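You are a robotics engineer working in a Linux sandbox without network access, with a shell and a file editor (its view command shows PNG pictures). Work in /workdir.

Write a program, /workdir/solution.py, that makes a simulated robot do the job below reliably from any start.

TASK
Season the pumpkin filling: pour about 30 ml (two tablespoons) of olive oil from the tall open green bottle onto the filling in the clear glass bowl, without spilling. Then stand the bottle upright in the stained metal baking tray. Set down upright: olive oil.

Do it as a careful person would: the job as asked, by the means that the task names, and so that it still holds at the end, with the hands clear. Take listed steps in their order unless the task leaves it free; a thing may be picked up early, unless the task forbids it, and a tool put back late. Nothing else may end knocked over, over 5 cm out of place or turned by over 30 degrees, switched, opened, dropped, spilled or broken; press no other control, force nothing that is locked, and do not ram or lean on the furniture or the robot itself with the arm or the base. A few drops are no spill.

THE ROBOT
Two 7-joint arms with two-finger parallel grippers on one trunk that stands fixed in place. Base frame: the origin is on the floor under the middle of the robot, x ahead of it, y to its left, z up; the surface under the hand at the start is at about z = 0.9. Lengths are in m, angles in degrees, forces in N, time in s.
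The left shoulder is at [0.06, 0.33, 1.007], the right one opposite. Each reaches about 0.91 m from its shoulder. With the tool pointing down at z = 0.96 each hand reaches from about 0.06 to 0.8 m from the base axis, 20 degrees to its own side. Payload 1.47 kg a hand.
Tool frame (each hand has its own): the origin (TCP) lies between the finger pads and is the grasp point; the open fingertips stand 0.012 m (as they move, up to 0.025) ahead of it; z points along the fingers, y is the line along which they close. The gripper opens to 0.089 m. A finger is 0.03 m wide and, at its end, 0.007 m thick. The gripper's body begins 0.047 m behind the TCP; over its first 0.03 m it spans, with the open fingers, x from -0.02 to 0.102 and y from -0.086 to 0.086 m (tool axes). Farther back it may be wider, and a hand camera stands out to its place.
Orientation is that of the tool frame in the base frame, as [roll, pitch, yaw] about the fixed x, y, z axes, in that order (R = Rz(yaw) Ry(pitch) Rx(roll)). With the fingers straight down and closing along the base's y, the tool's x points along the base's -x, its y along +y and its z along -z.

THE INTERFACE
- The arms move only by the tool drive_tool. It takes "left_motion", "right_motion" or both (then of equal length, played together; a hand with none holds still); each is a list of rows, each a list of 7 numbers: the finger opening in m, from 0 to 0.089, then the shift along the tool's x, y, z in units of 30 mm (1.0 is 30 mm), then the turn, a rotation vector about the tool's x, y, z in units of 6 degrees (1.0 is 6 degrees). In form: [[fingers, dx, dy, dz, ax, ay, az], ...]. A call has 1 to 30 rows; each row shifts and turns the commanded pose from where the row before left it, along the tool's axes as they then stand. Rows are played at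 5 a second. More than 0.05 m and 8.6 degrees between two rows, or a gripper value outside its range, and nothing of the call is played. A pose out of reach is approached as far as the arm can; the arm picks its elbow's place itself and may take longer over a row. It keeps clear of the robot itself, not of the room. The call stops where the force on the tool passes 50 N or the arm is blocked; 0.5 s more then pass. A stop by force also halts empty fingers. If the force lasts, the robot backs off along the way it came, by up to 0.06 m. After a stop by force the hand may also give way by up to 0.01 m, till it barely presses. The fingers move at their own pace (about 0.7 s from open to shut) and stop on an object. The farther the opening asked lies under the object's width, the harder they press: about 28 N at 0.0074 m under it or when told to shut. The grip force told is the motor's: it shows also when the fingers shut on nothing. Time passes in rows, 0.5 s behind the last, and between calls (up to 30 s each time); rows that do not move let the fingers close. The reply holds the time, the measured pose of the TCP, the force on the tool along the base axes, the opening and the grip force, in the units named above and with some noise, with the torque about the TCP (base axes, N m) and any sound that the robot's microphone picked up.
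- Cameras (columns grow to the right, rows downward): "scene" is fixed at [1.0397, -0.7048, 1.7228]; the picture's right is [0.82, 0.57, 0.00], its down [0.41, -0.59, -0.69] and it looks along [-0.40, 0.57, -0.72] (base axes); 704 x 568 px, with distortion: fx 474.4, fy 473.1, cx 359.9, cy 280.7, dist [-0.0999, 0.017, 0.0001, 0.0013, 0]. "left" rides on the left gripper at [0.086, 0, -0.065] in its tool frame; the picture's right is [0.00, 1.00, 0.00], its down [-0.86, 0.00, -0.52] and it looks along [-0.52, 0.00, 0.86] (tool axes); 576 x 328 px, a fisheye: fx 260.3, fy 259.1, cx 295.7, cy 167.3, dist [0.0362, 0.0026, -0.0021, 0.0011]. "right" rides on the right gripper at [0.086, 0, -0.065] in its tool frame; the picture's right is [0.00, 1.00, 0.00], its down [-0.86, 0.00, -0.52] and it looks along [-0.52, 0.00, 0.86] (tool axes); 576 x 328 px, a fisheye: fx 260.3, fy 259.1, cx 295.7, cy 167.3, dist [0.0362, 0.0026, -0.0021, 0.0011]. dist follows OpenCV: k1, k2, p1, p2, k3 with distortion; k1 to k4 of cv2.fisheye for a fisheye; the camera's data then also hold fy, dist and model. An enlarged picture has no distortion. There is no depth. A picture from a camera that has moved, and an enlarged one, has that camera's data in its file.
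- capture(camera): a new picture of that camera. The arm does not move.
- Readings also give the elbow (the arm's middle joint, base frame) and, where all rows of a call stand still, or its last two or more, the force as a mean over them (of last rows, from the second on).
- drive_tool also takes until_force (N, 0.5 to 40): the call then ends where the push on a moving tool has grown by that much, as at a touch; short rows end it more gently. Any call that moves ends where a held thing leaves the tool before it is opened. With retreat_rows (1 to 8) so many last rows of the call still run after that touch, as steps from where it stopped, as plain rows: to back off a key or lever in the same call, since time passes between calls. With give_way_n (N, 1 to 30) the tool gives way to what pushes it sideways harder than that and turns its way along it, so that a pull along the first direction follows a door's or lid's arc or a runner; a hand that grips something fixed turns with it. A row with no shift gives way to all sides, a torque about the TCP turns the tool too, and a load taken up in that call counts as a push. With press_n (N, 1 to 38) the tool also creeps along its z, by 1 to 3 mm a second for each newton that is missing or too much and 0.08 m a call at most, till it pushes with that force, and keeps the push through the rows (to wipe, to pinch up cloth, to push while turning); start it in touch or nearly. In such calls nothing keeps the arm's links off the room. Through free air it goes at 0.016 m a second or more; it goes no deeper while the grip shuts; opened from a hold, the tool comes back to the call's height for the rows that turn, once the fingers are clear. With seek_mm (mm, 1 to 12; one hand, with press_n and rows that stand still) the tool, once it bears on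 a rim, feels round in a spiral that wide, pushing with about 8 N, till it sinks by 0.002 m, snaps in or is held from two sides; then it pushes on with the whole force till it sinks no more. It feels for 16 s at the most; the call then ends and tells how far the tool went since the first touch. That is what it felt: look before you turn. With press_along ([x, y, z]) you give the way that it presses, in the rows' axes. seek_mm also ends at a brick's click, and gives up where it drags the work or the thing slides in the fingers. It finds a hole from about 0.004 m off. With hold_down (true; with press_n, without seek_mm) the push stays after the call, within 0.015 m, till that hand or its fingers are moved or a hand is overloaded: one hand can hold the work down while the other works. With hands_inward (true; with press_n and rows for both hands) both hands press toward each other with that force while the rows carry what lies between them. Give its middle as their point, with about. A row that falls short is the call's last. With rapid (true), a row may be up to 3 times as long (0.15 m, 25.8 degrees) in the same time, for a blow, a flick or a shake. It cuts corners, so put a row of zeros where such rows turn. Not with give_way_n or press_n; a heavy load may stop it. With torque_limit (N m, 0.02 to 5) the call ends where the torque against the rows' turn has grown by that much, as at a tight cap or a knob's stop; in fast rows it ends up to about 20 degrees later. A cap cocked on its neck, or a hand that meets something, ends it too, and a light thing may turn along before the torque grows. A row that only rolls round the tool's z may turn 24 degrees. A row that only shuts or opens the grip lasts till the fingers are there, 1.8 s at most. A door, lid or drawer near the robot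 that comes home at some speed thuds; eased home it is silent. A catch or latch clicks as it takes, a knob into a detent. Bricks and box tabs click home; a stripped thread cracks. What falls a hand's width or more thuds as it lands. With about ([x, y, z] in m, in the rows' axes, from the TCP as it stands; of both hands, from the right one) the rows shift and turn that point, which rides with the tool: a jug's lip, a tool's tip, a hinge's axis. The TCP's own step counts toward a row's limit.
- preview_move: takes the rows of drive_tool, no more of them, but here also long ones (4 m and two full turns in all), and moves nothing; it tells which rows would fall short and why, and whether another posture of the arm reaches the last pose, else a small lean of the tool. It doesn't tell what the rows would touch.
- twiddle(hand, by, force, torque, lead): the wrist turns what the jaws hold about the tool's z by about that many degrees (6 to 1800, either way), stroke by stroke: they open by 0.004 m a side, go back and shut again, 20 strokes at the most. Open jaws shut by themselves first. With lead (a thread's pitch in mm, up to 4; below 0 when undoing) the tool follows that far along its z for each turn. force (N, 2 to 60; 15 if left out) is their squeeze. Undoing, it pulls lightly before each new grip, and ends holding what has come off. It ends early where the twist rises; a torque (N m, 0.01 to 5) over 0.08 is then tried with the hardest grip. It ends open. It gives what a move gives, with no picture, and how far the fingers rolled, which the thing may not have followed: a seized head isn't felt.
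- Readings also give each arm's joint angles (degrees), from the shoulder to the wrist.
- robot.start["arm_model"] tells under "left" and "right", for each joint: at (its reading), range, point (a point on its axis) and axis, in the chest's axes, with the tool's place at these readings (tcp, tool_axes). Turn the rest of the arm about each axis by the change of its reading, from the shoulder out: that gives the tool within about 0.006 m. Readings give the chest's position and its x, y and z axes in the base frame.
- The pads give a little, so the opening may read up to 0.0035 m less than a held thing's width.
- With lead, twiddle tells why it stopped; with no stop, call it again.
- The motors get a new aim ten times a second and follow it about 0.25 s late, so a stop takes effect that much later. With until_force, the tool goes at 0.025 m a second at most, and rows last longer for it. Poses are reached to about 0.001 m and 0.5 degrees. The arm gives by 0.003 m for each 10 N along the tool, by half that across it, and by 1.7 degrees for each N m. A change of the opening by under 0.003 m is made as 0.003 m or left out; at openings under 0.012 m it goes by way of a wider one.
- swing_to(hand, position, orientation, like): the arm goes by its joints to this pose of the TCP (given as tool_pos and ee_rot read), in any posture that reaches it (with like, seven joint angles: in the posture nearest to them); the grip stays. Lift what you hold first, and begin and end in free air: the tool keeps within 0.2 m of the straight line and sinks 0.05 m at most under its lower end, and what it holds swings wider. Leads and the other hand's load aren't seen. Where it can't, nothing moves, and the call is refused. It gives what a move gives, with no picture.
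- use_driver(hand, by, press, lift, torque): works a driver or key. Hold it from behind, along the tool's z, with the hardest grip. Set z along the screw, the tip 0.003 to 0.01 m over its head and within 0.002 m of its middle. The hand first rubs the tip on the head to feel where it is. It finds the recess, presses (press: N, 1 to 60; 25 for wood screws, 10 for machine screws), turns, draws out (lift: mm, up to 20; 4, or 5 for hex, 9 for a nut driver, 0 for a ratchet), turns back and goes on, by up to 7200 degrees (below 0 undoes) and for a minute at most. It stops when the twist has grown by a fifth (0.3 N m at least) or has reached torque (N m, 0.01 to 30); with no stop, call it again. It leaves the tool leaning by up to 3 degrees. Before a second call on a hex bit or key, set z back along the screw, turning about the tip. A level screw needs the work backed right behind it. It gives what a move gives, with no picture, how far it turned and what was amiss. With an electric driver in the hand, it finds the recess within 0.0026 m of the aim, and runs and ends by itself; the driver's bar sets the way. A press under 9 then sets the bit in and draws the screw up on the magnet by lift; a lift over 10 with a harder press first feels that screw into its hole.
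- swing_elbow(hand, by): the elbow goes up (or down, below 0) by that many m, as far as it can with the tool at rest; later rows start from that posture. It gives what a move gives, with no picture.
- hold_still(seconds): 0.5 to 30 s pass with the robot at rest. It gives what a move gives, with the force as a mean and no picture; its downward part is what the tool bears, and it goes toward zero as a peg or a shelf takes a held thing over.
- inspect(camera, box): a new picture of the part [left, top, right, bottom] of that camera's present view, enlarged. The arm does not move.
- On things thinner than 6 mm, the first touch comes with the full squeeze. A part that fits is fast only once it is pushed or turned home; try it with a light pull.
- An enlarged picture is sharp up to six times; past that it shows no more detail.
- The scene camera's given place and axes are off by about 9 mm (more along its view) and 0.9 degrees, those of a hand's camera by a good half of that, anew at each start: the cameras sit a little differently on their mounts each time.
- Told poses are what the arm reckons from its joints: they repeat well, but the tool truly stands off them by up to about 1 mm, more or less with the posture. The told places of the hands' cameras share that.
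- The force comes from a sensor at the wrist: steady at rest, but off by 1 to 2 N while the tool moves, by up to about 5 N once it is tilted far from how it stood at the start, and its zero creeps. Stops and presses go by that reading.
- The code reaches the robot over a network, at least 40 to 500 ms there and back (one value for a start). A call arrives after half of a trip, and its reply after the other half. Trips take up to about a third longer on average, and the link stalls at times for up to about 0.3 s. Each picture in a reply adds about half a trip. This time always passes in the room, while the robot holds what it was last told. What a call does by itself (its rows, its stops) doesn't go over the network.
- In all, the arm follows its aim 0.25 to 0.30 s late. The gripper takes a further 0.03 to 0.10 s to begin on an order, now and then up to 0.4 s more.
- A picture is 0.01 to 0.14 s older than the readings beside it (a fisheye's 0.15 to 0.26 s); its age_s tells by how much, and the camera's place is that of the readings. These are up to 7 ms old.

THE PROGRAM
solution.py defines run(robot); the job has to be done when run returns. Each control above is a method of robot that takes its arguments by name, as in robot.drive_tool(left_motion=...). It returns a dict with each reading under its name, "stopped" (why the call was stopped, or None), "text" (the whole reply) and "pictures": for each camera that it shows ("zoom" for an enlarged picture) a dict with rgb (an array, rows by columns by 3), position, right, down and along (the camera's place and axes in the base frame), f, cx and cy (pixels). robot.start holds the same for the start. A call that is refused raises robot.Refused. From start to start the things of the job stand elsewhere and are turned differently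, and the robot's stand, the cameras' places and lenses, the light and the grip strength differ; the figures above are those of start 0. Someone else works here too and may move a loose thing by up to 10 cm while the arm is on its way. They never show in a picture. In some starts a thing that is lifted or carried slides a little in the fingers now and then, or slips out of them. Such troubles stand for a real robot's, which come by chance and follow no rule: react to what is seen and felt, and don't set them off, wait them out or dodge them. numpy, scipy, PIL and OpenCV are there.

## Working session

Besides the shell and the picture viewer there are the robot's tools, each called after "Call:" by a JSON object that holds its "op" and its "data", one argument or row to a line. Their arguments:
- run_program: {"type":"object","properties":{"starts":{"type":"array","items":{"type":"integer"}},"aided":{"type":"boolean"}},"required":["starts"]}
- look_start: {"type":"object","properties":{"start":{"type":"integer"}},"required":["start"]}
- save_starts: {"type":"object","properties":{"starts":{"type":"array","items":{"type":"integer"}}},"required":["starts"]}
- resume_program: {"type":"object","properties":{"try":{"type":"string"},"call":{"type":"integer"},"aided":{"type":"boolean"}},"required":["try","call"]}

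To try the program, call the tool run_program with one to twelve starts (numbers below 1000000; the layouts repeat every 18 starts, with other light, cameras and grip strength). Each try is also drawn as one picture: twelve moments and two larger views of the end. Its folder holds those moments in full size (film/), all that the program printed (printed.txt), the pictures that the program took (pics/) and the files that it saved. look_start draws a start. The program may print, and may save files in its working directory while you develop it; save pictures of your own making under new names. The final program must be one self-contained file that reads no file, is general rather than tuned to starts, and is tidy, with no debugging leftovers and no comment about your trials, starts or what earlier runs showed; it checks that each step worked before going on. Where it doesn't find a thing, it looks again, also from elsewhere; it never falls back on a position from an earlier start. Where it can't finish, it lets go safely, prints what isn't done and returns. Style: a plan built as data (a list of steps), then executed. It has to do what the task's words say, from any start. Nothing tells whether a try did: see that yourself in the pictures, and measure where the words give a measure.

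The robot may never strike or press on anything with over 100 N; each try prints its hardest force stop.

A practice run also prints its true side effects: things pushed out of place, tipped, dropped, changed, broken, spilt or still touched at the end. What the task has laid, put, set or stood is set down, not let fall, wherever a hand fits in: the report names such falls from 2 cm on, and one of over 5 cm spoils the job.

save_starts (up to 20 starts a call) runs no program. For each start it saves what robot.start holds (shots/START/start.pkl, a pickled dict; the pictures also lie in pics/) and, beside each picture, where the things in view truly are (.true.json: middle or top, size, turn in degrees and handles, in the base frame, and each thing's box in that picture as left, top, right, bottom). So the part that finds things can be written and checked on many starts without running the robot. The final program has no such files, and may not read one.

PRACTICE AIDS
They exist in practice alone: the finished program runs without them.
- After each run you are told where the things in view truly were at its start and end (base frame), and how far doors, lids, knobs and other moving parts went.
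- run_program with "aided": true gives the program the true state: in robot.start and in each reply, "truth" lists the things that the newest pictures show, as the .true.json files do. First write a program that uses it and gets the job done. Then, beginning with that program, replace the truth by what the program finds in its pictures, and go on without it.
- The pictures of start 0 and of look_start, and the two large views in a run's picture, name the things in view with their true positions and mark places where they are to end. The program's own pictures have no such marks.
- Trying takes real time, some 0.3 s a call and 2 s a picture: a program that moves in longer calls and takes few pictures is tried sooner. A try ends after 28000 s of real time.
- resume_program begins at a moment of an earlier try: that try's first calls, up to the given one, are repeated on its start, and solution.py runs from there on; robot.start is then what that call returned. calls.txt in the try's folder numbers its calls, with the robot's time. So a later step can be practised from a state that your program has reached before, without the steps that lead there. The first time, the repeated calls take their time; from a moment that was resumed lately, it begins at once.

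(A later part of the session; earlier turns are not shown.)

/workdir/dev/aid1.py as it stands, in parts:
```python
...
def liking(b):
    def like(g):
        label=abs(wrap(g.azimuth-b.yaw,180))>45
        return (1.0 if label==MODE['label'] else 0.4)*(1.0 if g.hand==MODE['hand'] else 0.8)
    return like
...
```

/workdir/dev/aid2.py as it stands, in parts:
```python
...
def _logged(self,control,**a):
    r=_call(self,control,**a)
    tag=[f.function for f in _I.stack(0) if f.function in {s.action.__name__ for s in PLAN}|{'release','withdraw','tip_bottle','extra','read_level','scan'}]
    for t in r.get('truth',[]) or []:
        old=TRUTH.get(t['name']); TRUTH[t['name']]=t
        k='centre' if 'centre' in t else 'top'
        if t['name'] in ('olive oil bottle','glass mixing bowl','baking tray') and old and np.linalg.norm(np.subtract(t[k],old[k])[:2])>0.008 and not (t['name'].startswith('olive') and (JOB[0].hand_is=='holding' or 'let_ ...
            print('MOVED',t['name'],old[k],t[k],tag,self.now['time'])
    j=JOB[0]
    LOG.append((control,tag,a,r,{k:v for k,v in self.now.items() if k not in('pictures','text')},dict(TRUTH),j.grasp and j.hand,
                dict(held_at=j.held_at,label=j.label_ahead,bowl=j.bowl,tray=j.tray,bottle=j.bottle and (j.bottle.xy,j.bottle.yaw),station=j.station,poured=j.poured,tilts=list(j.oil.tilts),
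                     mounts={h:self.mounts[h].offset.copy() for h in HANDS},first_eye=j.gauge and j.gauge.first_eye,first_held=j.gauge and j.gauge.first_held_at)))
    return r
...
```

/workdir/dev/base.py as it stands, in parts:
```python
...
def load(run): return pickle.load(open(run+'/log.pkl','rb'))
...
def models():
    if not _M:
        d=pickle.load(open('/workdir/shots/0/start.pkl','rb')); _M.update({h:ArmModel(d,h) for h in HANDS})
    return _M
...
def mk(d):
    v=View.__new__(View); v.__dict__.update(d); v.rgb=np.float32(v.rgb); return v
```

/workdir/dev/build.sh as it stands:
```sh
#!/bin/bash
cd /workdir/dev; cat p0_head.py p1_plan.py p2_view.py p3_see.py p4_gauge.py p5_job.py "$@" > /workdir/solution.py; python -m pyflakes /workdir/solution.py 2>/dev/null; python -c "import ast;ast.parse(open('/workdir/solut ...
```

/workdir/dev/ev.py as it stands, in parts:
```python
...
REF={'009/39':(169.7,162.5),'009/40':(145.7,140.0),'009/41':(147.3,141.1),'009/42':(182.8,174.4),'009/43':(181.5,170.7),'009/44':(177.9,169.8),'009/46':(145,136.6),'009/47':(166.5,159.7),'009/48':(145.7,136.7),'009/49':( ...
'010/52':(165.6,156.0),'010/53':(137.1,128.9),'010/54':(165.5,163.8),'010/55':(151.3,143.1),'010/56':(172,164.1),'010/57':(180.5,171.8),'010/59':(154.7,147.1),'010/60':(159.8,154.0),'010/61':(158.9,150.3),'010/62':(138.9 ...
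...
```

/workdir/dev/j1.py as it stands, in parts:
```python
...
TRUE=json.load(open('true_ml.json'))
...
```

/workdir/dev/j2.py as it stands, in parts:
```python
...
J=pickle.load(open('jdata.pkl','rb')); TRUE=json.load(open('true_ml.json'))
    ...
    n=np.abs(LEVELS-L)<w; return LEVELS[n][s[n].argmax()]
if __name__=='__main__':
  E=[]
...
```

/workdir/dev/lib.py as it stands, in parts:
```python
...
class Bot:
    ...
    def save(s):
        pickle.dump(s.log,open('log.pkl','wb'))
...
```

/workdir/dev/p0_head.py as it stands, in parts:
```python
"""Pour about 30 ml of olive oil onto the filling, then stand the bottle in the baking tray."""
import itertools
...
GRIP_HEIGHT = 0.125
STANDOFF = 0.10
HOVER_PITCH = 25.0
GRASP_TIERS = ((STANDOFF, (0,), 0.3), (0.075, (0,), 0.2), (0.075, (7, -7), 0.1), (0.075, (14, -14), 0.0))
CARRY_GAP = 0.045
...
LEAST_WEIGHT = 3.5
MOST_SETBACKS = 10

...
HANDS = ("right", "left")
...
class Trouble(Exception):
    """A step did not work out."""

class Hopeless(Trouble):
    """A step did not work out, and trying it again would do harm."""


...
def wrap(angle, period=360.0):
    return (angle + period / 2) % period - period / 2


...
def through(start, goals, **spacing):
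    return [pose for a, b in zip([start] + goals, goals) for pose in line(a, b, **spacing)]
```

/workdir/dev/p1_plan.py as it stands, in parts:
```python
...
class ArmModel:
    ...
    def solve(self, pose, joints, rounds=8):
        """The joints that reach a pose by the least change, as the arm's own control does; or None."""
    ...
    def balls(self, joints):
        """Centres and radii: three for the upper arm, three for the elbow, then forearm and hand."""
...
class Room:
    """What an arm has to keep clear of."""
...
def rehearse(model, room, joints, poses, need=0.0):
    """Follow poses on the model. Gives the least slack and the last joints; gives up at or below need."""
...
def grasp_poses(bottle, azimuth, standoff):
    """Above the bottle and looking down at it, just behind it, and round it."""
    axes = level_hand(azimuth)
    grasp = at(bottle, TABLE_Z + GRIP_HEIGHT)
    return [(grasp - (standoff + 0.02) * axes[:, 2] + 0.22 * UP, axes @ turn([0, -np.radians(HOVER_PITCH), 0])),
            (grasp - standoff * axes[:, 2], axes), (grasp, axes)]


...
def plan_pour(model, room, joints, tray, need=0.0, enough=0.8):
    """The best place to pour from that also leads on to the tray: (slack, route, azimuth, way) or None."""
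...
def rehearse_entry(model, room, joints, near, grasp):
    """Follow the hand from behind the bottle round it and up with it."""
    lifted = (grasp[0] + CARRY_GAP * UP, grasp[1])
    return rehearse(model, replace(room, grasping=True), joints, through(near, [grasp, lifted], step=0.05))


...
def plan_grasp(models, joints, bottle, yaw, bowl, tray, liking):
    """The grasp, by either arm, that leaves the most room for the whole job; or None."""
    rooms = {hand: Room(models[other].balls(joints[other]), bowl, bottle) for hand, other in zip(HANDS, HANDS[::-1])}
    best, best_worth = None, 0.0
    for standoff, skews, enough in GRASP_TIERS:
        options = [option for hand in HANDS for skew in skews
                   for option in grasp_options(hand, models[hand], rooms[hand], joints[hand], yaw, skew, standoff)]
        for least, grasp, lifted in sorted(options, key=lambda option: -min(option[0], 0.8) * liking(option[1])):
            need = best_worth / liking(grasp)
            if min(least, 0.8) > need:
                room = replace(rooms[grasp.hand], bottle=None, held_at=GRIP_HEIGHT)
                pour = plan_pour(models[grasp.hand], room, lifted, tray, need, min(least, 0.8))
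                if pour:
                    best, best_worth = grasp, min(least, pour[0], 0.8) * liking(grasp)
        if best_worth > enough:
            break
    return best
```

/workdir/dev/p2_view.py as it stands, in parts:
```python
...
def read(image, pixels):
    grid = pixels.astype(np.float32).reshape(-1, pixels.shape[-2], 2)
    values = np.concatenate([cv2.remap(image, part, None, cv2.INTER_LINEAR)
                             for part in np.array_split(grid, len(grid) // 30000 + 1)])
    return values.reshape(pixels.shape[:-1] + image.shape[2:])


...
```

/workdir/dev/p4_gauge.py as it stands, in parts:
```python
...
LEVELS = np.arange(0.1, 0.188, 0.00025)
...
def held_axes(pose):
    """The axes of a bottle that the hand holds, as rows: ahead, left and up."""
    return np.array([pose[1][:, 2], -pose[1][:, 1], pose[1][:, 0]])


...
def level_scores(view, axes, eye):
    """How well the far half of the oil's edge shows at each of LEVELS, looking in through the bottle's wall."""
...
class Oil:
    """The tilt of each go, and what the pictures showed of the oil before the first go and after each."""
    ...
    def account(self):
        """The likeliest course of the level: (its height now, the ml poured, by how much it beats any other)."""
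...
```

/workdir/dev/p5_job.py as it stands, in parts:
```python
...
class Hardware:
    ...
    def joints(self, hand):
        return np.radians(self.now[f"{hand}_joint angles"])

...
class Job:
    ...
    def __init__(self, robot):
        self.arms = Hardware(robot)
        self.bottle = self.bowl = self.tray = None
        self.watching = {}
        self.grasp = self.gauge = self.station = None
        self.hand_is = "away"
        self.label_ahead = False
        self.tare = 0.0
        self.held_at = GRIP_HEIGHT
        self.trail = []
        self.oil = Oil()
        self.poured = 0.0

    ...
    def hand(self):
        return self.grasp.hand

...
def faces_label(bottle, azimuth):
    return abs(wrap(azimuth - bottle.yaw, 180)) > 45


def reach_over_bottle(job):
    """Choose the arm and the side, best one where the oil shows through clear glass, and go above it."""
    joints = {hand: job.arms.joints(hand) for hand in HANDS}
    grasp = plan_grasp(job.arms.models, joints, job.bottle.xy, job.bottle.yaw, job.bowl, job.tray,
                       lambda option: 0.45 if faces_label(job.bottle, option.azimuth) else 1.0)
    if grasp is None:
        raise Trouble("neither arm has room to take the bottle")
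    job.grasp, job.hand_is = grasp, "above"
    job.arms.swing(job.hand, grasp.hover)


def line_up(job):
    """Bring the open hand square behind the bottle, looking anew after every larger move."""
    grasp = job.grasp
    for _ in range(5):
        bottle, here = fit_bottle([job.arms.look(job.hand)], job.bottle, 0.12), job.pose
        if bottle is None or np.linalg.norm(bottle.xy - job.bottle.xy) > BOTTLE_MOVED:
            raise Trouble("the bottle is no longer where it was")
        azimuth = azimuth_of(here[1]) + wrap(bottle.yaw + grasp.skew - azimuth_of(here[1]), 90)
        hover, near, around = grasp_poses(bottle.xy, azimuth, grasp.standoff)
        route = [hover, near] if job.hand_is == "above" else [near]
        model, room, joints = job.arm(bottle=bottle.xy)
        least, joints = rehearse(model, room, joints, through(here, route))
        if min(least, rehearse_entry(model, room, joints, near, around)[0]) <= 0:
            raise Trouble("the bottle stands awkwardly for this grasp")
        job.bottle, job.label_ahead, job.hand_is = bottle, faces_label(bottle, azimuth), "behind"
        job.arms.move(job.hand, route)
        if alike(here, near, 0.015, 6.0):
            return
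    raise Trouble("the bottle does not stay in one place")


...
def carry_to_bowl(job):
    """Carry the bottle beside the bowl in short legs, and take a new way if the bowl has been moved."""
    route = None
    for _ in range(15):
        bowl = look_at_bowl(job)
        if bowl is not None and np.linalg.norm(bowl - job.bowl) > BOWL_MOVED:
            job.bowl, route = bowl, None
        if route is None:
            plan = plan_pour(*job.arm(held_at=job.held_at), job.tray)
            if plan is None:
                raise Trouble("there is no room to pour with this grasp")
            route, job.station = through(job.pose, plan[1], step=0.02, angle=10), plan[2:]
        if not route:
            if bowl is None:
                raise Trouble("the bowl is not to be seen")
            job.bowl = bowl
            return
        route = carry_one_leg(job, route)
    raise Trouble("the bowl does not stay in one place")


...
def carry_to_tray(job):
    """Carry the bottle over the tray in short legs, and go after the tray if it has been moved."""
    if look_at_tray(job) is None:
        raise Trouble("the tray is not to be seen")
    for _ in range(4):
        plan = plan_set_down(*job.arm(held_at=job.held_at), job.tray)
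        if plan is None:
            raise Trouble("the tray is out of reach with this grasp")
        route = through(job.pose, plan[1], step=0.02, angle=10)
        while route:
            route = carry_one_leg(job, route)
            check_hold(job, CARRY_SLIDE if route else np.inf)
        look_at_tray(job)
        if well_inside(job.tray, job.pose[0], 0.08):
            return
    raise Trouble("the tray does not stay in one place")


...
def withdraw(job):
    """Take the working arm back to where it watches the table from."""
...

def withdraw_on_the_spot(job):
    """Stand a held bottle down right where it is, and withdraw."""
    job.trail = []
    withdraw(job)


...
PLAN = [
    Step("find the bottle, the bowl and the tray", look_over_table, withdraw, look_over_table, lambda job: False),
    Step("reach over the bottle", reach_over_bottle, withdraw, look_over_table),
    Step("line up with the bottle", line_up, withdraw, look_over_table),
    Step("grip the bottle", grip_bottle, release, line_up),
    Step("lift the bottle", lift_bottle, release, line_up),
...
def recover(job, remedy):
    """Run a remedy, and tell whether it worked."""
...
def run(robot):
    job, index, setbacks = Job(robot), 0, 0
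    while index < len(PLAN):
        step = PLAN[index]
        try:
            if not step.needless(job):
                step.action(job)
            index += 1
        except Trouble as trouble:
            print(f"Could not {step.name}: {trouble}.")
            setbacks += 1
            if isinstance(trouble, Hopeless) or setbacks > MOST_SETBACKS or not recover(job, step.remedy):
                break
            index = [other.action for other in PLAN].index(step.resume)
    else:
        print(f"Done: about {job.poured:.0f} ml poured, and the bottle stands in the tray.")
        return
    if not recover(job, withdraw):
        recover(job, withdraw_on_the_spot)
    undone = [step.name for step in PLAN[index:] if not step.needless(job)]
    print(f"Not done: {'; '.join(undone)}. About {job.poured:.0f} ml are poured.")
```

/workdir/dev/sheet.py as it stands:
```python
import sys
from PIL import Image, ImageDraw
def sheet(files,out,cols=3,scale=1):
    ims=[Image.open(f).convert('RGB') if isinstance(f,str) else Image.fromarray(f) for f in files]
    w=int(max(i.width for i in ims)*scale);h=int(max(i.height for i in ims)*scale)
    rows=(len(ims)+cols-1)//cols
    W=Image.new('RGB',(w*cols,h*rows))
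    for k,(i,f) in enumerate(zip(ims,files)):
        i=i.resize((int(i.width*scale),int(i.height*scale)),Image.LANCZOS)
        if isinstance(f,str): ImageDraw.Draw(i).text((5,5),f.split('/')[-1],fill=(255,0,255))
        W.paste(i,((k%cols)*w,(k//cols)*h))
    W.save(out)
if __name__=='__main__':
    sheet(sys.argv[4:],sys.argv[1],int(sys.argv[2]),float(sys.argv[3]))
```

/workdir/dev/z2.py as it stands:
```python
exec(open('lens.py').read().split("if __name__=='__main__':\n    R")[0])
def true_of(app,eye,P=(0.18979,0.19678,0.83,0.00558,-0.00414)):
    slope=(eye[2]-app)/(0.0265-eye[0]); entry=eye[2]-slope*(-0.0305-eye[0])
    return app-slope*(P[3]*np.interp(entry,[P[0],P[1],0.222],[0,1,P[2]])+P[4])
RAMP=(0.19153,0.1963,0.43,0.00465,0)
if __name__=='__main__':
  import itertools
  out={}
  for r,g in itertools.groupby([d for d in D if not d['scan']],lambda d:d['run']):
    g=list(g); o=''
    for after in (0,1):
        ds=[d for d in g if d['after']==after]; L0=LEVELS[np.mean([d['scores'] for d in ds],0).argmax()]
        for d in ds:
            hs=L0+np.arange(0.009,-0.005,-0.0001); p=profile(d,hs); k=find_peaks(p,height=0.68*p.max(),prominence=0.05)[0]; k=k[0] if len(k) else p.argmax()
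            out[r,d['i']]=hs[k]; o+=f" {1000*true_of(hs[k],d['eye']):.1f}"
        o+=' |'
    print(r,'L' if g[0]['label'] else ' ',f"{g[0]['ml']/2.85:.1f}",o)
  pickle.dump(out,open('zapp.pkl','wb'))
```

```bash
cd /workdir/dev; cat > q1.py <<'EOF'
exec(open('base.py').read())
def layout(k):
    T={}
    for f in glob.glob(f'/workdir/shots/{k}/pics/*.true.json'):
        for t in json.load(open(f))['things']: T[t['name']]=t
    d=pickle.load(open(f'/workdir/shots/{k}/start.pkl','rb'))
    return d,np.array(T['olive oil bottle']['centre'][:2]),T['olive oil bottle']['yaw'],np.array(T['glass mixing bowl']['centre'][:2]),(np.array(T['baking tray']['top'][:2]),T['baking tray']['yaw'])
_L=load('/workdir/runs/012_start116'); _w=[l for l in _L if l[0]=='capture'][0][4]
WJ={h:np.radians(_w[h+'_joint angles']) for h in HANDS}
def worth(M,g,b,bowl,tray):
    other=HANDS[1-HANDS.index(g.hand)]; room=Room(M[other].balls(WJ[other]),bowl,b); m=M[g.hand]
    hover,near,around=grasp_poses(b,g.azimuth,g.standoff)
    q=m.solve(hover,g.hover,20)
    if q is None: return -1,-1,None
    a,q=rehearse(m,room,q,through(hover,[near])); e,q=rehearse_entry(m,room,q,near,around)
    p=plan_pour(m,replace(room,bottle=None,held_at=GRIP_HEIGHT),q,tray)
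    return min(a,e),(p[0] if p else -1),p
if __name__=='__main__':
  M=models(); rng=np.random.default_rng(0)
  for k in map(int,sys.argv[1:]):
    d,b,yaw,bowl,tray=layout(k); o=''
    for n in range(3):
        t0=time.time()
        b1=b+rng.normal(0,0.004,2); w1=bowl+rng.normal(0,0.006,2); t1=(tray[0]+rng.normal(0,0.012,2),tray[1]); y1=yaw+rng.normal(0,2)
        g=plan_grasp(M,WJ,b1,y1,w1,t1,lambda o:0.45 if abs(wrap(o.azimuth-y1-LAB,180))>45 else 1.0) if (LAB:=90) else None
        dt=time.time()-t0
        if g is None: o+=' NONE'; continue
        a=worth(M,g,b1,w1,t1); c=worth(M,replace(g,azimuth=g.azimuth+yaw-y1),b,bowl+rng.normal(0,0.006,2),tray)
        o+=f" | {g.hand[0]} az{g.azimuth:.0f}{'L' if abs(wrap(g.azimuth-y1-LAB,180))>45 else ''} sk{g.skew} so{g.standoff} {a[0]:.2f}/{a[1]:.2f}->{c[0]:.2f}/{c[1]:.2f} {dt:.0f}s"
    print(k,o,flush=True)
EOF
(python q1.py 0 1 2 3 4 5 6 7 8 > /tmp/qa.txt &  python q1.py 9 10 11 12 13 14 15 16 17 > /tmp/qb.txt; wait); cat /tmp/qa.txt /tmp/qb.txt
```

```text
0  | r az131 sk0 so0.075 0.92/0.84->0.92/0.84 1s | r az127 sk0 so0.1 0.92/0.83->0.92/0.83 0s | r az130 sk0 so0.075 0.92/0.84->0.92/0.84 1s
1  | r az97 sk0 so0.1 0.92/0.83->0.92/0.83 0s | r az99 sk0 so0.1 0.92/0.83->0.92/0.83 0s | r az94 sk0 so0.1 0.92/0.83->0.92/0.83 0s
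2  | r az104L sk0 so0.1 0.92/0.83->0.92/0.83 0s | r az101L sk0 so0.1 0.92/0.83->0.92/0.83 0s | r az105L sk0 so0.1 0.92/0.83->0.92/0.83 0s
3  | r az152 sk0 so0.1 0.92/0.83->0.92/0.83 0s | r az149 sk0 so0.1 0.92/0.83->0.92/0.83 0s | r az146 sk0 so0.1 0.92/0.83->0.92/0.83 0s
4  | l az-19 sk0 so0.1 0.92/0.83->0.92/0.83 1s | l az-23 sk0 so0.1 0.92/0.83->0.92/0.83 1s | l az-19 sk0 so0.1 0.92/0.83->0.92/0.83 1s
5  | l az-23 sk0 so0.1 0.48/0.83->0.47/0.83 1s | r az65L sk0 so0.1 0.92/0.86->0.92/0.85 0s | r az-29 sk0 so0.1 0.92/0.83->0.92/0.83 0s
6  | r az165 sk0 so0.1 0.92/0.83->0.92/0.83 0s | r az164 sk0 so0.1 0.92/0.83->0.92/0.83 0s | r az161 sk0 so0.1 0.92/0.83->0.92/0.83 0s
7  | l az-130 sk0 so0.1 0.92/0.83->0.92/0.83 0s | l az-131 sk0 so0.1 0.92/0.83->0.92/0.83 1s | l az-132 sk0 so0.1 0.92/0.83->0.92/0.83 1s
8  | l az-25 sk0 so0.1 0.92/0.65->0.92/0.69 1s | l az-27 sk0 so0.1 0.70/0.83->0.83/0.74 1s | l az-21 sk0 so0.1 0.90/0.83->0.76/0.83 1s
9  | l az-101L sk0 so0.075 0.72/0.83->0.27/0.47 2s | r az75L sk0 so0.075 0.92/0.83->0.92/0.83 1s | r az78L sk0 so0.075 0.92/0.83->0.92/0.83 1s
10  | l az-15 sk0 so0.1 0.92/0.79->0.92/0.78 2s | l az-13 sk0 so0.1 0.92/0.83->0.92/0.73 1s | l az-18 sk0 so0.1 0.92/0.83->0.92/0.83 1s
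11  | r az107L sk0 so0.1 0.92/0.83->0.92/0.83 0s | r az104L sk0 so0.1 0.80/0.83->0.92/0.83 0s | r az108L sk0 so0.1 0.92/0.83->0.92/0.83 0s
12  | r az79L sk0 so0.1 0.92/0.83->0.92/0.83 0s | r az76L sk0 so0.1 0.92/0.83->0.92/0.83 0s | r az73L sk0 so0.1 0.92/0.84->0.92/0.83 0s
13  | r az93 sk0 so0.1 0.92/0.83->0.92/0.83 0s | r az89 sk0 so0.1 0.92/0.83->0.92/0.83 0s | r az93 sk0 so0.1 0.92/0.83->0.92/0.83 0s
14  | l az-54 sk0 so0.1 0.83/0.75->0.83/0.75 1s | r az124 sk0 so0.1 0.92/0.83->0.92/0.83 0s | r az120 sk0 so0.1 0.92/0.83->0.92/0.83 0s
15  | r az125 sk0 so0.1 0.92/0.83->0.92/0.83 0s | r az124 sk0 so0.1 0.92/0.83->0.92/0.83 0s | r az121 sk0 so0.1 0.92/0.83->0.92/0.83 0s
16  | r az116 sk0 so0.1 0.92/0.83->0.92/0.83 0s | r az115 sk0 so0.1 0.92/0.83->0.92/0.83 0s | r az114 sk0 so0.1 0.92/0.83->0.92/0.83 0s
17  | r az86 sk0 so0.1 0.92/0.83->0.92/0.83 0s | r az84 sk0 so0.1 0.92/0.83->0.92/0.83 0s | r az90 sk0 so0.1 0.92/0.83->0.92/0.83 0s
```

```bash
cd /workdir/dev; sed -i 's/LAB:=90/LAB:=180/; s/for n in range(3)/for n in range(4)/' q1.py; (python q1.py 0 1 2 3 4 5 6 7 8 > /tmp/qa.txt &  python q1.py 9 10 11 12 13 14 15 16 17 > /tmp/qb.txt; wait); cat /tmp/qa.txt /tmp/qb.txt | sed 's/ sk0//g; s/ so0.1//g'
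```

```text
0  | r az41 0.71/0.83->0.91/0.83 0s | r az37 0.92/0.83->0.76/0.83 0s | r az40 0.48/0.83->0.65/0.83 1s | r az39 0.63/0.83->0.67/0.83 0s
1  | r az9 0.92/0.83->0.92/0.83 0s | r az4 0.92/0.86->0.92/0.83 0s | r az5 0.92/0.83->0.92/0.83 0s | r az2 0.92/0.85->0.92/0.83 0s
2  | r az105 0.92/0.83->0.92/0.83 0s | r az108 0.92/0.83->0.92/0.83 0s | r az105 0.92/0.83->0.92/0.83 0s | r az102 0.92/0.83->0.92/0.83 0s
3  | l az-120 0.92/0.68->0.92/0.48 4s | r az146L 0.92/0.83->0.92/0.83 5s | l az-120 0.92/0.83->0.92/0.42 0s | r az150L 0.92/0.83->0.92/0.83 4s
4  | r az69 0.92/0.83->0.92/0.83 0s | r az65 0.92/0.82->0.92/0.83 0s | r az73 0.92/0.83->0.92/0.83 0s | r az72 0.92/0.83->0.92/0.83 0s
5  | r az65 0.92/0.83->0.92/0.86 0s | r az69 0.92/0.84->0.92/0.84 0s | r az68 0.92/0.84->0.92/0.85 0s | r az67 0.92/0.83->0.92/0.86 0s
6  | l az-109 0.92/0.83->0.92/0.82 2s | l az-111 0.92/0.83->0.92/0.72 0s | l az-105 0.92/0.83->0.92/0.62 0s | l az-110 0.92/0.83->0.92/0.73 0s
7  | r az135 0.92/0.83->0.92/0.83 0s | r az137 0.92/0.83->0.92/0.83 0s | r az137 0.92/0.83->0.92/0.83 0s | r az137 0.92/0.83->0.92/0.83 0s
8  | r az64 0.92/0.83->0.92/0.84 1s | r az58 0.92/0.83->0.92/0.84 0s | r az68 0.92/0.83->0.92/0.80 0s | r az65 0.92/0.83->0.92/0.83 0s
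9  | l az-101 0.38/0.81->-0.10/0.36 0s | r az75 so0.075 0.92/0.83->0.92/0.83 1s | r az78 so0.075 0.92/0.83->0.92/0.83 1s | l az-103 so0.075 0.44/0.51->0.18/0.47 2s
10  | r az77 0.92/0.83->0.92/0.83 0s | r az72 0.92/0.83->0.92/0.83 0s | r az73 0.92/0.83->0.92/0.83 1s | r az70 0.92/0.83->0.92/0.83 0s
11  | r az108 0.92/0.83->0.92/0.83 0s | r az111 0.92/0.83->0.92/0.83 0s | r az108 0.92/0.83->0.92/0.83 0s | r az105 0.88/0.83->0.92/0.83 0s
12  | r az77 0.92/0.83->0.92/0.83 0s | r az73 0.92/0.84->0.92/0.83 0s | r az77 0.92/0.81->0.92/0.83 0s | r az77 0.92/0.83->0.92/0.83 0s
13  | r az1 0.92/0.83->0.90/0.83 0s | l az-3 0.92/0.84->0.92/0.84 1s | r az5 0.92/0.85->0.92/0.84 0s | r az4 0.92/0.85->0.92/0.84 0s
14  | r az34 0.68/0.84->0.60/0.85 1s | l az-52L 0.86/0.83->0.76/0.83 1s | r az37 0.40/0.83->0.61/0.83 1s | r az36 0.45/0.83->0.60/0.83 0s
15  | r az121L 0.92/0.83->0.92/0.83 0s | r az29 0.49/0.84->-0.00/0.83 0s | r az125L 0.92/0.83->0.92/0.83 0s | r az30 0.57/0.83->-0.15/0.83 0s
16  | r az111L 0.92/0.83->0.92/0.83 0s | r az113L 0.92/0.83->0.92/0.83 0s | r az113L 0.92/0.83->0.92/0.83 0s | r az113L 0.92/0.83->0.92/0.83 0s
17  | r az-5 0.92/0.85->0.91/0.85 0s | r az-11 0.91/0.84->0.91/0.85 0s | r az-1 0.92/0.83->0.92/0.83 0s | r az-4 0.92/0.83->0.92/0.83 0s
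```

```bash
cd /workdir/dev; cp /workdir/solution.py good_v1.py; python - <<'EOF'
def sub(f,pairs):
    s=open(f).read()
    for a,b in pairs:
        assert s.count(a)==1,(f,a,s.count(a))
        s=s.replace(a,b)
    open(f,'w').write(s)
sub('p0_head.py',[("((STANDOFF, (0,), 0.3),","((STANDOFF, (0,), 0.7),"),("MOST_SETBACKS = 10","MOST_SETBACKS = 20"),
('''class Hopeless(Trouble):''','''class Cramped(Trouble):
    """A step did not work out for lack of room; another grasp may do."""


class Hopeless(Trouble):''')])
sub('p5_job.py',[
("        self.grasp = self.gauge = self.station = None\n","        self.grasp = self.gauge = self.station = None\n        self.cramped = []\n"),
('''    joints = {hand: job.arms.joints(hand) for hand in HANDS}
    grasp = plan_grasp(job.arms.models, joints, job.bottle.xy, job.bottle.yaw, job.bowl, job.tray,
                       lambda option: 0.45 if faces_label(job.bottle, option.azimuth) else 1.0)
''','''    def liking(option):
        failures = sum(other.hand == option.hand and abs(wrap(other.azimuth - option.azimuth)) < 30
                       for other in job.cramped)
        return (0.7 if faces_label(job.bottle, option.azimuth) else 1.0) * 0.4 ** failures

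    joints = {hand: job.arms.joints(hand) for hand in HANDS}
    grasp = plan_grasp(job.arms.models, joints, job.bottle.xy, job.bottle.yaw, job.bowl, job.tray, liking)
'''),
('raise Trouble("the bottle stands awkwardly','raise Cramped("the bottle stands awkwardly'),
('raise Trouble("there is no room to pour','raise Cramped("there is no room to pour'),
('raise Trouble("the tray is out of reach','raise Cramped("the tray is out of reach'),
('''def withdraw_on_the_spot(job):''','''def give_up_grasp(job):
    job.cramped.append(job.grasp)
    withdraw(job)


def withdraw_on_the_spot(job):'''),
('''            if isinstance(trouble, Hopeless) or setbacks > MOST_SETBACKS or not recover(job, step.remedy):
''','''            if isinstance(trouble, Cramped):
                step = replace(step, remedy=give_up_grasp, resume=look_over_table)
            if isinstance(trouble, Hopeless) or setbacks > MOST_SETBACKS or not recover(job, step.remedy):
'''),
])
EOF
sed -i 's/lambda o:0.45/lambda o:0.7/; s/for n in range(4)/for n in range(5)/' q1.py; (python q1.py 0 3 6 9 > /tmp/qa.txt &  python q1.py 13 14 15 16 > /tmp/qb.txt; wait); cat /tmp/qa.txt /tmp/qb.txt | sed 's/ sk0//g; s/ so0.1//g'; ./build.sh
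```

```text
0  | r az41 so0.075 0.71/0.83->0.88/0.83 1s | r az37 0.92/0.83->0.76/0.83 0s | r az40 so0.075 0.87/0.83->0.92/0.83 1s | r az39 0.63/0.83->0.67/0.83 0s | r az41 so0.075 0.74/0.83->0.90/0.83 1s
3  | r az147L so0.075 0.92/0.83->0.92/0.83 9s | l az-122 0.92/0.80->0.92/0.24 0s | r az145L so0.075 0.92/0.83->0.92/0.83 8s | l az-121 0.92/0.83->0.92/0.57 0s | r az152L so0.075 0.92/0.84->0.92/0.84 8s
6  | l az-108 0.92/0.83->0.92/0.83 2s | l az-111 0.92/0.83->0.92/0.67 0s | l az-107 0.92/0.80->0.92/0.81 3s | l az-111 0.92/0.83->0.92/0.74 0s | l az-107 0.92/0.81->0.92/0.82 3s
9  | r az77 so0.075 0.92/0.83->0.92/0.83 1s | r az75 so0.075 0.92/0.83->0.92/0.83 1s | r az71 so0.075 0.91/0.83->0.92/0.83 0s | l az-101 0.88/0.83->-0.05/0.05 0s | r az78 so0.075 0.92/0.83->0.92/0.83 1s
13  | r az5 0.92/0.85->0.92/0.84 1s | r az1 0.92/0.83->0.92/0.83 0s | r az4 0.92/0.85->0.92/0.84 0s | r az3 0.92/0.83->0.92/0.83 1s | r az5 0.92/0.85->0.92/0.84 0s
14  | r az33 0.86/0.84->0.60/0.83 0s | r az34 0.73/0.84->0.60/0.85 0s | r az31 0.92/0.83->0.61/0.83 1s | l az-55L so0.075 0.92/0.81->0.92/0.83 4s | l az-52L so0.075 0.92/0.83->0.92/0.83 2s
15  | r az122L so0.075 0.92/0.84->0.92/0.84 1s | r az119L so0.075 0.92/0.84->0.92/0.84 1s | r az123L so0.075 0.92/0.83->0.91/0.84 1s | r az119L so0.075 0.89/0.84->0.92/0.84 1s | r az123L so0.075 0.91/0.83->0.92/0.84 1s
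16  | r az114L so0.075 0.92/0.83->0.92/0.83 1s | r az112L so0.075 0.92/0.83->0.92/0.83 1s | r az108L so0.075 0.92/0.83->0.92/0.83 1s | l az-154 so0.075 0.75/0.83->0.51/0.83 2s | r az115L so0.075 0.92/0.83->0.92/0.83 1s
1329 /workdir/solution.py
```

```bash
cd /workdir/dev; sed -i 's|need = best_worth / liking(grasp)$|need = best_worth / liking(grasp) + 0.02|' p1_plan.py; grep -n "need = best_worth" p1_plan.py; python q1.py 15 16 | sed 's/ sk0//g; s/ so0.1//g'
cat > mode_cramped.py <<'EOF'
# practice only: pretend once that there is no room to pour, once that the tray is out of reach; then give up for good
_once=set()
_pp,_ps=plan_pour,plan_set_down
def _in(name): return any(f.function==name for f in _I.stack(0))
def plan_pour(*a,**k):
    if _in('carry_to_bowl') and 1 not in _once: _once.add(1); return None
    return _pp(*a,**k)
def plan_set_down(*a,**k):
    if _in('carry_to_tray') and 2 not in _once: _once.add(2); return None
    return _ps(*a,**k)
_ro=job_reach=PLAN[1].action
def reach_over_bottle(job):
    _ro(job); g=job.grasp; print('grasp',g.hand,round(g.azimuth),g.skew,g.standoff)
PLAN[1]=replace(PLAN[1],action=reach_over_bottle)
EOF
./build.sh aid2.py mode_cramped.py
```

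```text
274:            need = best_worth / liking(grasp) + 0.02
15  | r az125L 0.92/0.83->0.92/0.83 1s | r az121L 0.92/0.83->0.92/0.83 1s | r az124L 0.92/0.83->0.92/0.83 1s | r az123L 0.92/0.83->0.92/0.83 1s | r az125L 0.92/0.83->0.92/0.83 1s
16  | r az111L 0.92/0.83->0.92/0.83 2s | r az112L 0.92/0.83->0.92/0.83 1s | r az109L 0.92/0.83->0.92/0.83 1s | r az113L 0.92/0.83->0.92/0.83 1s | r az116L 0.92/0.83->0.92/0.83 1s
1377 /workdir/solution.py
```

Call:
{"op": "run_program", "data": {
  "starts": [135,123,129,122],
  "aided": true
}}

```text
start 135: the program ran to its end; ended at 263 s after 167 calls; force stops 0; side effects: none; picture: runs/014_start135/film.png
truly, at the start (base frame, m): olive oil bottle middle [0.472, -0.309, 1.044], turned -104.0 degrees; glass mixing bowl middle [0.703, 0.052, 0.951], turned -90.0 degrees; baking tray top [0.689, -0.31, 0.902], turned -89.0 degrees; lid middle [0.4, -0.35, 0.91], turned -90.0 degrees
truly, at the end (base frame, m): olive oil bottle middle [0.68, -0.281, 1.046], turned -102.0 degrees; glass mixing bowl middle [0.703, 0.052, 0.951], turned -90.0 degrees; baking tray top [0.689, -0.31, 0.902], turned -89.0 degrees; stained baking tray middle [0.689, -0.31, 0.912], turned -89.0 degrees; burnt pumpkin scrap middle [0.782, -0.176, 0.904], turned -90.0 degrees; lid middle [0.4, -0.35, 0.91], turned -90.0 degrees; piece of pasta dough middle [0.688, -0.645, 0.917]; piece of pasta dough middle [0.569, -0.63, 0.916]; tablespoon middle [0.925, -0.31, 0.909], turned -86.0 degrees
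grasp right 78 0 0.075
Could not carry the bottle to the bowl: there is no room to pour with this grasp.
grasp left -99 0 0.1
L 142.3 m 0.38 n 8 held 133
L 134.0 m 0.28 n 1 held 137
Tipped to 88.2 degrees: 23 ml poured so far.
L 133.3 m 0.38 n 1 held 143
Tipped to 87.5 degrees: 26 ml poured so far.
L 132.0 m 0.27 n 1 held 146
Tipped to 87.1 degrees: 30 ml poured so far.
Could not carry the bottle to the tray: the tray is out of reach with this grasp.
grasp right 78 0 0.075
Done: about 30 ml poured, and the bottle stands in the tray.
t 262.8 right

start 123: the program ran to its end; ended at 202 s after 150 calls; force stops 0; side effects: none; picture: runs/014_start123/film.png
truly, at the start (base frame, m): olive oil bottle middle [0.274, 0.033, 1.044], turned 32.0 degrees; glass mixing bowl middle [0.603, 0.056, 0.951], turned -4.0 degrees; baking tray top [0.689, -0.31, 0.902], turned -89.0 degrees
truly, at the end (base frame, m): olive oil bottle middle [0.685, -0.301, 1.046], turned -28.0 degrees; glass mixing bowl middle [0.603, 0.056, 0.951], turned -4.0 degrees; baking tray top [0.689, -0.31, 0.902], turned -89.0 degrees; stained baking tray middle [0.689, -0.31, 0.912], turned -89.0 degrees; piece of pasta dough middle [0.569, -0.63, 0.916]; lid middle [0.4, -0.35, 0.91], turned -90.0 degrees; piece of pasta dough middle [0.688, -0.645, 0.917]; burnt pumpkin scrap middle [0.782, -0.176, 0.904], turned -90.0 degrees
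grasp right 120 0 0.1
Could not carry the bottle to the bowl: there is no room to pour with this grasp.
grasp right 30 0 0.075
L 161.0 m 0.67 n 7 held 124
L 154.3 m 0.56 n 1 held 124
Tipped to 86.7 degrees: 20 ml poured so far.
L 150.8 m 0.36 n 1 held 124
Tipped to 86.3 degrees: 30 ml poured so far.
Could not carry the bottle to the tray: the tray is out of reach with this grasp.
grasp right 120 0 0.1
Done: about 30 ml poured, and the bottle stands in the tray.
t 201.6 right

start 129: the program ran to its end; ended at 218 s after 140 calls; force stops 0; side effects: none; picture: runs/014_start129/film.png
truly, at the start (base frame, m): olive oil bottle middle [0.325, -0.011, 1.044], turned -122.0 degrees; glass mixing bowl middle [0.703, 0.052, 0.951], turned -90.0 degrees; baking tray top [0.689, -0.31, 0.902], turned -89.0 degrees; lid middle [0.4, -0.35, 0.91], turned -90.0 degrees
truly, at the end (base frame, m): olive oil bottle middle [0.672, -0.312, 1.046], turned -62.0 degrees; glass mixing bowl middle [0.703, 0.052, 0.951], turned -90.0 degrees; baking tray top [0.689, -0.31, 0.902], turned -89.0 degrees; stained baking tray middle [0.689, -0.31, 0.912], turned -89.0 degrees; burnt pumpkin scrap middle [0.782, -0.176, 0.904], turned -90.0 degrees; lid middle [0.4, -0.35, 0.91], turned -90.0 degrees; pumpkin filling middle [0.698, 0.051, 0.932]
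grasp left -120 0 0.1
Could not carry the bottle to the bowl: there is no room to pour with this grasp.
grasp right 150 0 0.1
L 171.3 m 0.93 n 6 held 124 label
L 164.5 m 0.53 n 1 held 125 label
Tipped to 85.8 degrees: 20 ml poured so far.
L 161.0 m 0.64 n 1 held 125 label
Tipped to 85.5 degrees: 30 ml poured so far.
Could not carry the bottle to the tray: the tray is out of reach with this grasp.
grasp left -123 0 0.1
Done: about 30 ml poured, and the bottle stands in the tray.
t 217.7 left

start 122: the program ran to its end; ended at 221 s after 134 calls; force stops 0; side effects: none; picture: runs/014_start122/film.png
truly, at the start (base frame, m): olive oil bottle middle [0.466, 0.033, 1.044], turned -145.0 degrees; glass mixing bowl middle [0.703, 0.102, 0.951], turned -90.0 degrees; baking tray top [0.696, -0.298, 0.902], turned 95.0 degrees; lid middle [0.4, -0.3, 0.91], turned -90.0 degrees
truly, at the end (base frame, m): olive oil bottle middle [0.678, -0.295, 1.046], turned -147.0 degrees; glass mixing bowl middle [0.703, 0.102, 0.951], turned -90.0 degrees; baking tray top [0.696, -0.298, 0.902], turned 95.0 degrees; stained baking tray middle [0.696, -0.298, 0.912], turned 95.0 degrees; lid middle [0.4, -0.3, 0.91], turned -90.0 degrees; burnt pumpkin scrap middle [0.612, -0.439, 0.904], turned 94.0 degrees; pumpkin filling middle [0.698, 0.101, 0.932]
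grasp right 30 0 0.1
Could not carry the bottle to the bowl: there is no room to pour with this grasp.
grasp right 120 0 0.1
L 176.5 m 0.79 n 5 held 125 label
L 168.0 m 0.66 n 1 held 125 label
Tipped to 85.4 degrees: 24 ml poured so far.
L 166.5 m 0.30 n 1 held 125 label
Tipped to 84.6 degrees: 28 ml poured so far.
Could not carry the bottle to the tray: the tray is out of reach with this grasp.
grasp left -60 0 0.1
Done: about 28 ml poured, and the bottle stands in the tray.
t 220.5 left
```

```bash
cd /workdir/dev; cat > r1.py <<'EOF'
exec(open('base.py').read())
D=pickle.load(open('zdata.pkl','rb'))
exec([l for l in open('ev.py').read().split('\nif os')[0].split('\n',1)][1])
import itertools
R=[]
for r,g in itertools.groupby([d for d in D if d['scan']],lambda d:(d['run'],d['after'])):
    g=sorted(g,key=lambda d:d['held']); ref=REF[r[0]][r[1]]/1000; o=''
    for d in g:
        s=level_scores(mk(d['v']),held_axes(d['pose']),d['eye']); n=np.abs(LEVELS-ref)<0.005
        e=1000*(LEVELS[n][s[n].argmax()]-ref); o+=f" {1000*d['held']:.0f}:{e:+.1f}"; R.append((ref,*d['eye'],e,s[n].max(),d['held']))
    print(r,ref,f"eye0 {1000*(g[0]['eye'][2]-g[0]['held']+0.125):.0f} x {1000*g[0]['eye'][0]:.0f}",o)
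np.save('r1.npy',R)
EOF
python r1.py; cat mode_scan.py
```

```text
('010/52', 0) 0.1656 eye0 213 x -71  109:+2.7 114:+3.2 119:+3.4 125:+0.4 129:-0.1 133:-0.1 137:+0.7 141:+0.2 145:-0.1 150:-0.3 155:+0.2 161:-4.1
('010/53', 0) 0.1371 eye0 215 x -69  109:+0.4 115:-0.6 119:-0.8 125:-0.1 129:-0.1 133:-0.3 137:-0.1 141:-0.6 145:+1.7 150:+1.9 155:+0.7 161:-0.1
('010/54', 0) 0.1655 eye0 210 x -58  111:+1.0 115:+1.0 120:+0.8 126:+0.3 131:+1.0 135:+1.3 138:+0.8 142:+0.5 146:+0.5 152:+0.0 156:+1.0 163:-0.7
('010/55', 0) 0.15130000000000002 eye0 213 x -69  109:+1.5 113:+1.7 119:+1.5 124:+1.2 130:+1.5 132:+0.5 136:+1.5 141:+2.0 144:+2.7 150:+1.0 154:+0.7 161:-0.3
('010/56', 0) 0.172 eye0 207 x -62  108:-0.2 113:+0.0 118:+0.8 124:+0.0 129:-0.2 132:-0.2 136:+0.0 140:+0.5 145:+0.8 149:+1.0 154:+0.3 161:+1.0
('010/57', 0) 0.1805 eye0 212 x -67  109:+1.0 112:+0.3 119:+0.0 124:+0.3 128:+0.5 132:+0.3 136:+0.0 141:+0.0 145:+0.0 149:+0.3 154:+0.5 161:+0.0
('010/59', 0) 0.15469999999999998 eye0 210 x -74  109:+1.3 114:+1.1 120:+0.8 126:+0.3 129:+1.1 133:+0.6 138:+0.1 142:+0.8 145:+1.3 151:-1.7 155:-1.7 161:-1.2
('010/60', 0) 0.1598 eye0 214 x -60  109:+0.5 115:-0.0 119:-0.0 125:-0.3 130:-0.0 133:+0.2 137:+0.2 141:+0.2 145:-0.0 150:-0.0 155:+1.7 162:-0.3
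('010/61', 0) 0.1589 eye0 202 x -55  108:-0.1 115:-0.4 119:-0.4 126:-0.1 130:-0.4 133:+0.1 137:+0.1 142:-0.1 146:-2.6 150:-2.6 155:-2.9 162:-0.9
('010/62', 0) 0.1389 eye0 206 x -51  109:-0.6 114:+0.4 119:+0.9 125:+0.9 130:+0.9 132:-1.1 138:+2.6 140:+1.6 145:+1.4 150:+0.4 155:-0.6 161:-1.1
('010/63', 0) 0.1541 eye0 215 x -59  109:+0.7 114:+0.4 119:-0.1 125:-0.1 129:+0.2 133:+1.2 138:+0.9 141:+0.7 145:+0.4 151:-0.1 155:-0.6 161:+0.4
('010/64', 0) 0.1409 eye0 213 x -67  109:+1.4 113:+1.9 119:+2.4 125:+0.9 129:+0.9 133:+0.9 136:-0.1 141:+1.4 145:+2.4 150:+1.9 154:+2.6 161:+1.9
_gb=grip_bottle
def scan(job,tcp,axes):
    g=None
    for dz in (0,-16,-11,-6,4,8,12,16,20,25,30,36,0):
        job.arms.move(job.hand,[(tcp+0.001*dz*UP,axes)],step=0.012)
        if g and dz==0: break
        view=job.arms.look(job.hand)
        if g is None:
            g=Gauge(view,job.pose); lv=LEVELS[g.read(view,job.pose)[1].argmax()]
        job.arms.zoom(job.hand,view,at(tcp,TABLE_Z+lv-0.004)+0.026*axes[:,2],0.036)
def grip_bottle(job):
    if job.gauge is None:
        tcp,axes=job.pose; goal=tcp+job.grasp.standoff*axes[:,2]
        job.hand_is='around'; job.arms.move(job.hand,[(goal,axes)],step=0.015)
        scan(job,goal,axes)
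        job.arms.move(job.hand,[(tcp,axes)],step=0.015)
    _gb(job)
PLAN[3]=replace(PLAN[3],action=grip_bottle)
```

```bash
cd /workdir/dev; python j1.py; cat > j5.py <<'EOF'
exec(open('j2.py').read().split("if __name__")[0])
def stages2(seq):
    S=[[]]; T=[]
    for k,d in enumerate(seq):
        if 'tilt' in d: T.append(d['tilt']); S.append([])
        elif d['c']>=0.38 and d['tag'][-1] not in('carry_to_tray','grip_bottle','set_down','release'): S[-1].append((d['held'],level_scores(d['V'],d['ax'],d['eye']),d['eye']))
    return S,T
ST={r:stages2(seq) for r,seq in J.items() if r in TRUE}
def est(r,a,b,k=0.08,s0=0.0006,s1=0.1):
    S,T=ST[r]; o=Oil(); o.tilts=T; drop=LEVELS[:,None]-LEVELS
    S=[S[0]]+[s[:1] if r<'011' else s for s in S[1:]]
    o.sightings=[[ (s-k*(drop/(a+b*max(h-0.125,0)))**2).max(1) if a else s for h,s,e in st] for st in S]
    return o.account()
for a,b in ((0,0),(0.0004,0),(0.0004,0.04),(0.0004,0.08),(0.0004,0.12),(0.0002,0.06),(0.0007,0.08)):
    E=np.array([est(r,a,b)[1]-TRUE[r] for r in ST]); sl=np.array([ST[r][0][-1][0][0]>0.133 for r in ST]); m=np.array([est(r,a,b)[2] for r in ST])
    print(a,b,'all',np.round([E.mean(),E.std(),E.min(),E.max()],2),'slid',sl.sum(),np.round(E[sl],1),'low margins',(m<0.15).sum())
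EOF
python j5.py
```

```text
48
0 0 all [-0.35  1.84 -4.15  3.9 ] slid 10 [ 2.4  0.9 -4.1 -1.5 -1.8 -0.4  0.   1.2 -2.4  0.6] low margins 0
0.0004 0 all [-0.45  1.88 -4.87  3.9 ] slid 10 [ 1.7  0.2 -4.9 -1.5 -1.8 -0.4  0.   1.2 -2.4  0.6] low margins 0
0.0004 0.04 all [-0.49  1.82 -4.15  3.9 ] slid 10 [ 1.  -0.6 -4.1 -2.2 -1.8  0.3  0.   0.5 -2.4  0.6] low margins 0
0.0004 0.08 all [-0.51  1.78 -4.15  3.9 ] slid 10 [ 0.2 -0.6 -4.1 -2.2 -1.  -0.4  0.  -0.3 -2.4  0.6] low margins 0
0.0004 0.12 all [-0.55  1.76 -3.42  3.9 ] slid 10 [-0.5 -0.6 -3.4 -2.2 -1.  -0.4 -0.7 -0.3 -3.2  0.6] low margins 0
0.0002 0.06 all [-0.47  1.79 -4.15  3.9 ] slid 10 [ 0.2 -0.6 -4.1 -2.2 -1.8  0.3  0.   0.5 -2.4  0.6] low margins 0
0.0007 0.08 all [-0.61  2.03 -4.15  4.28] slid 10 [-0.5 -1.3 -4.1 -3.  -1.  -0.4 -0.7 -0.3 -3.2  0.6] low margins 0
```

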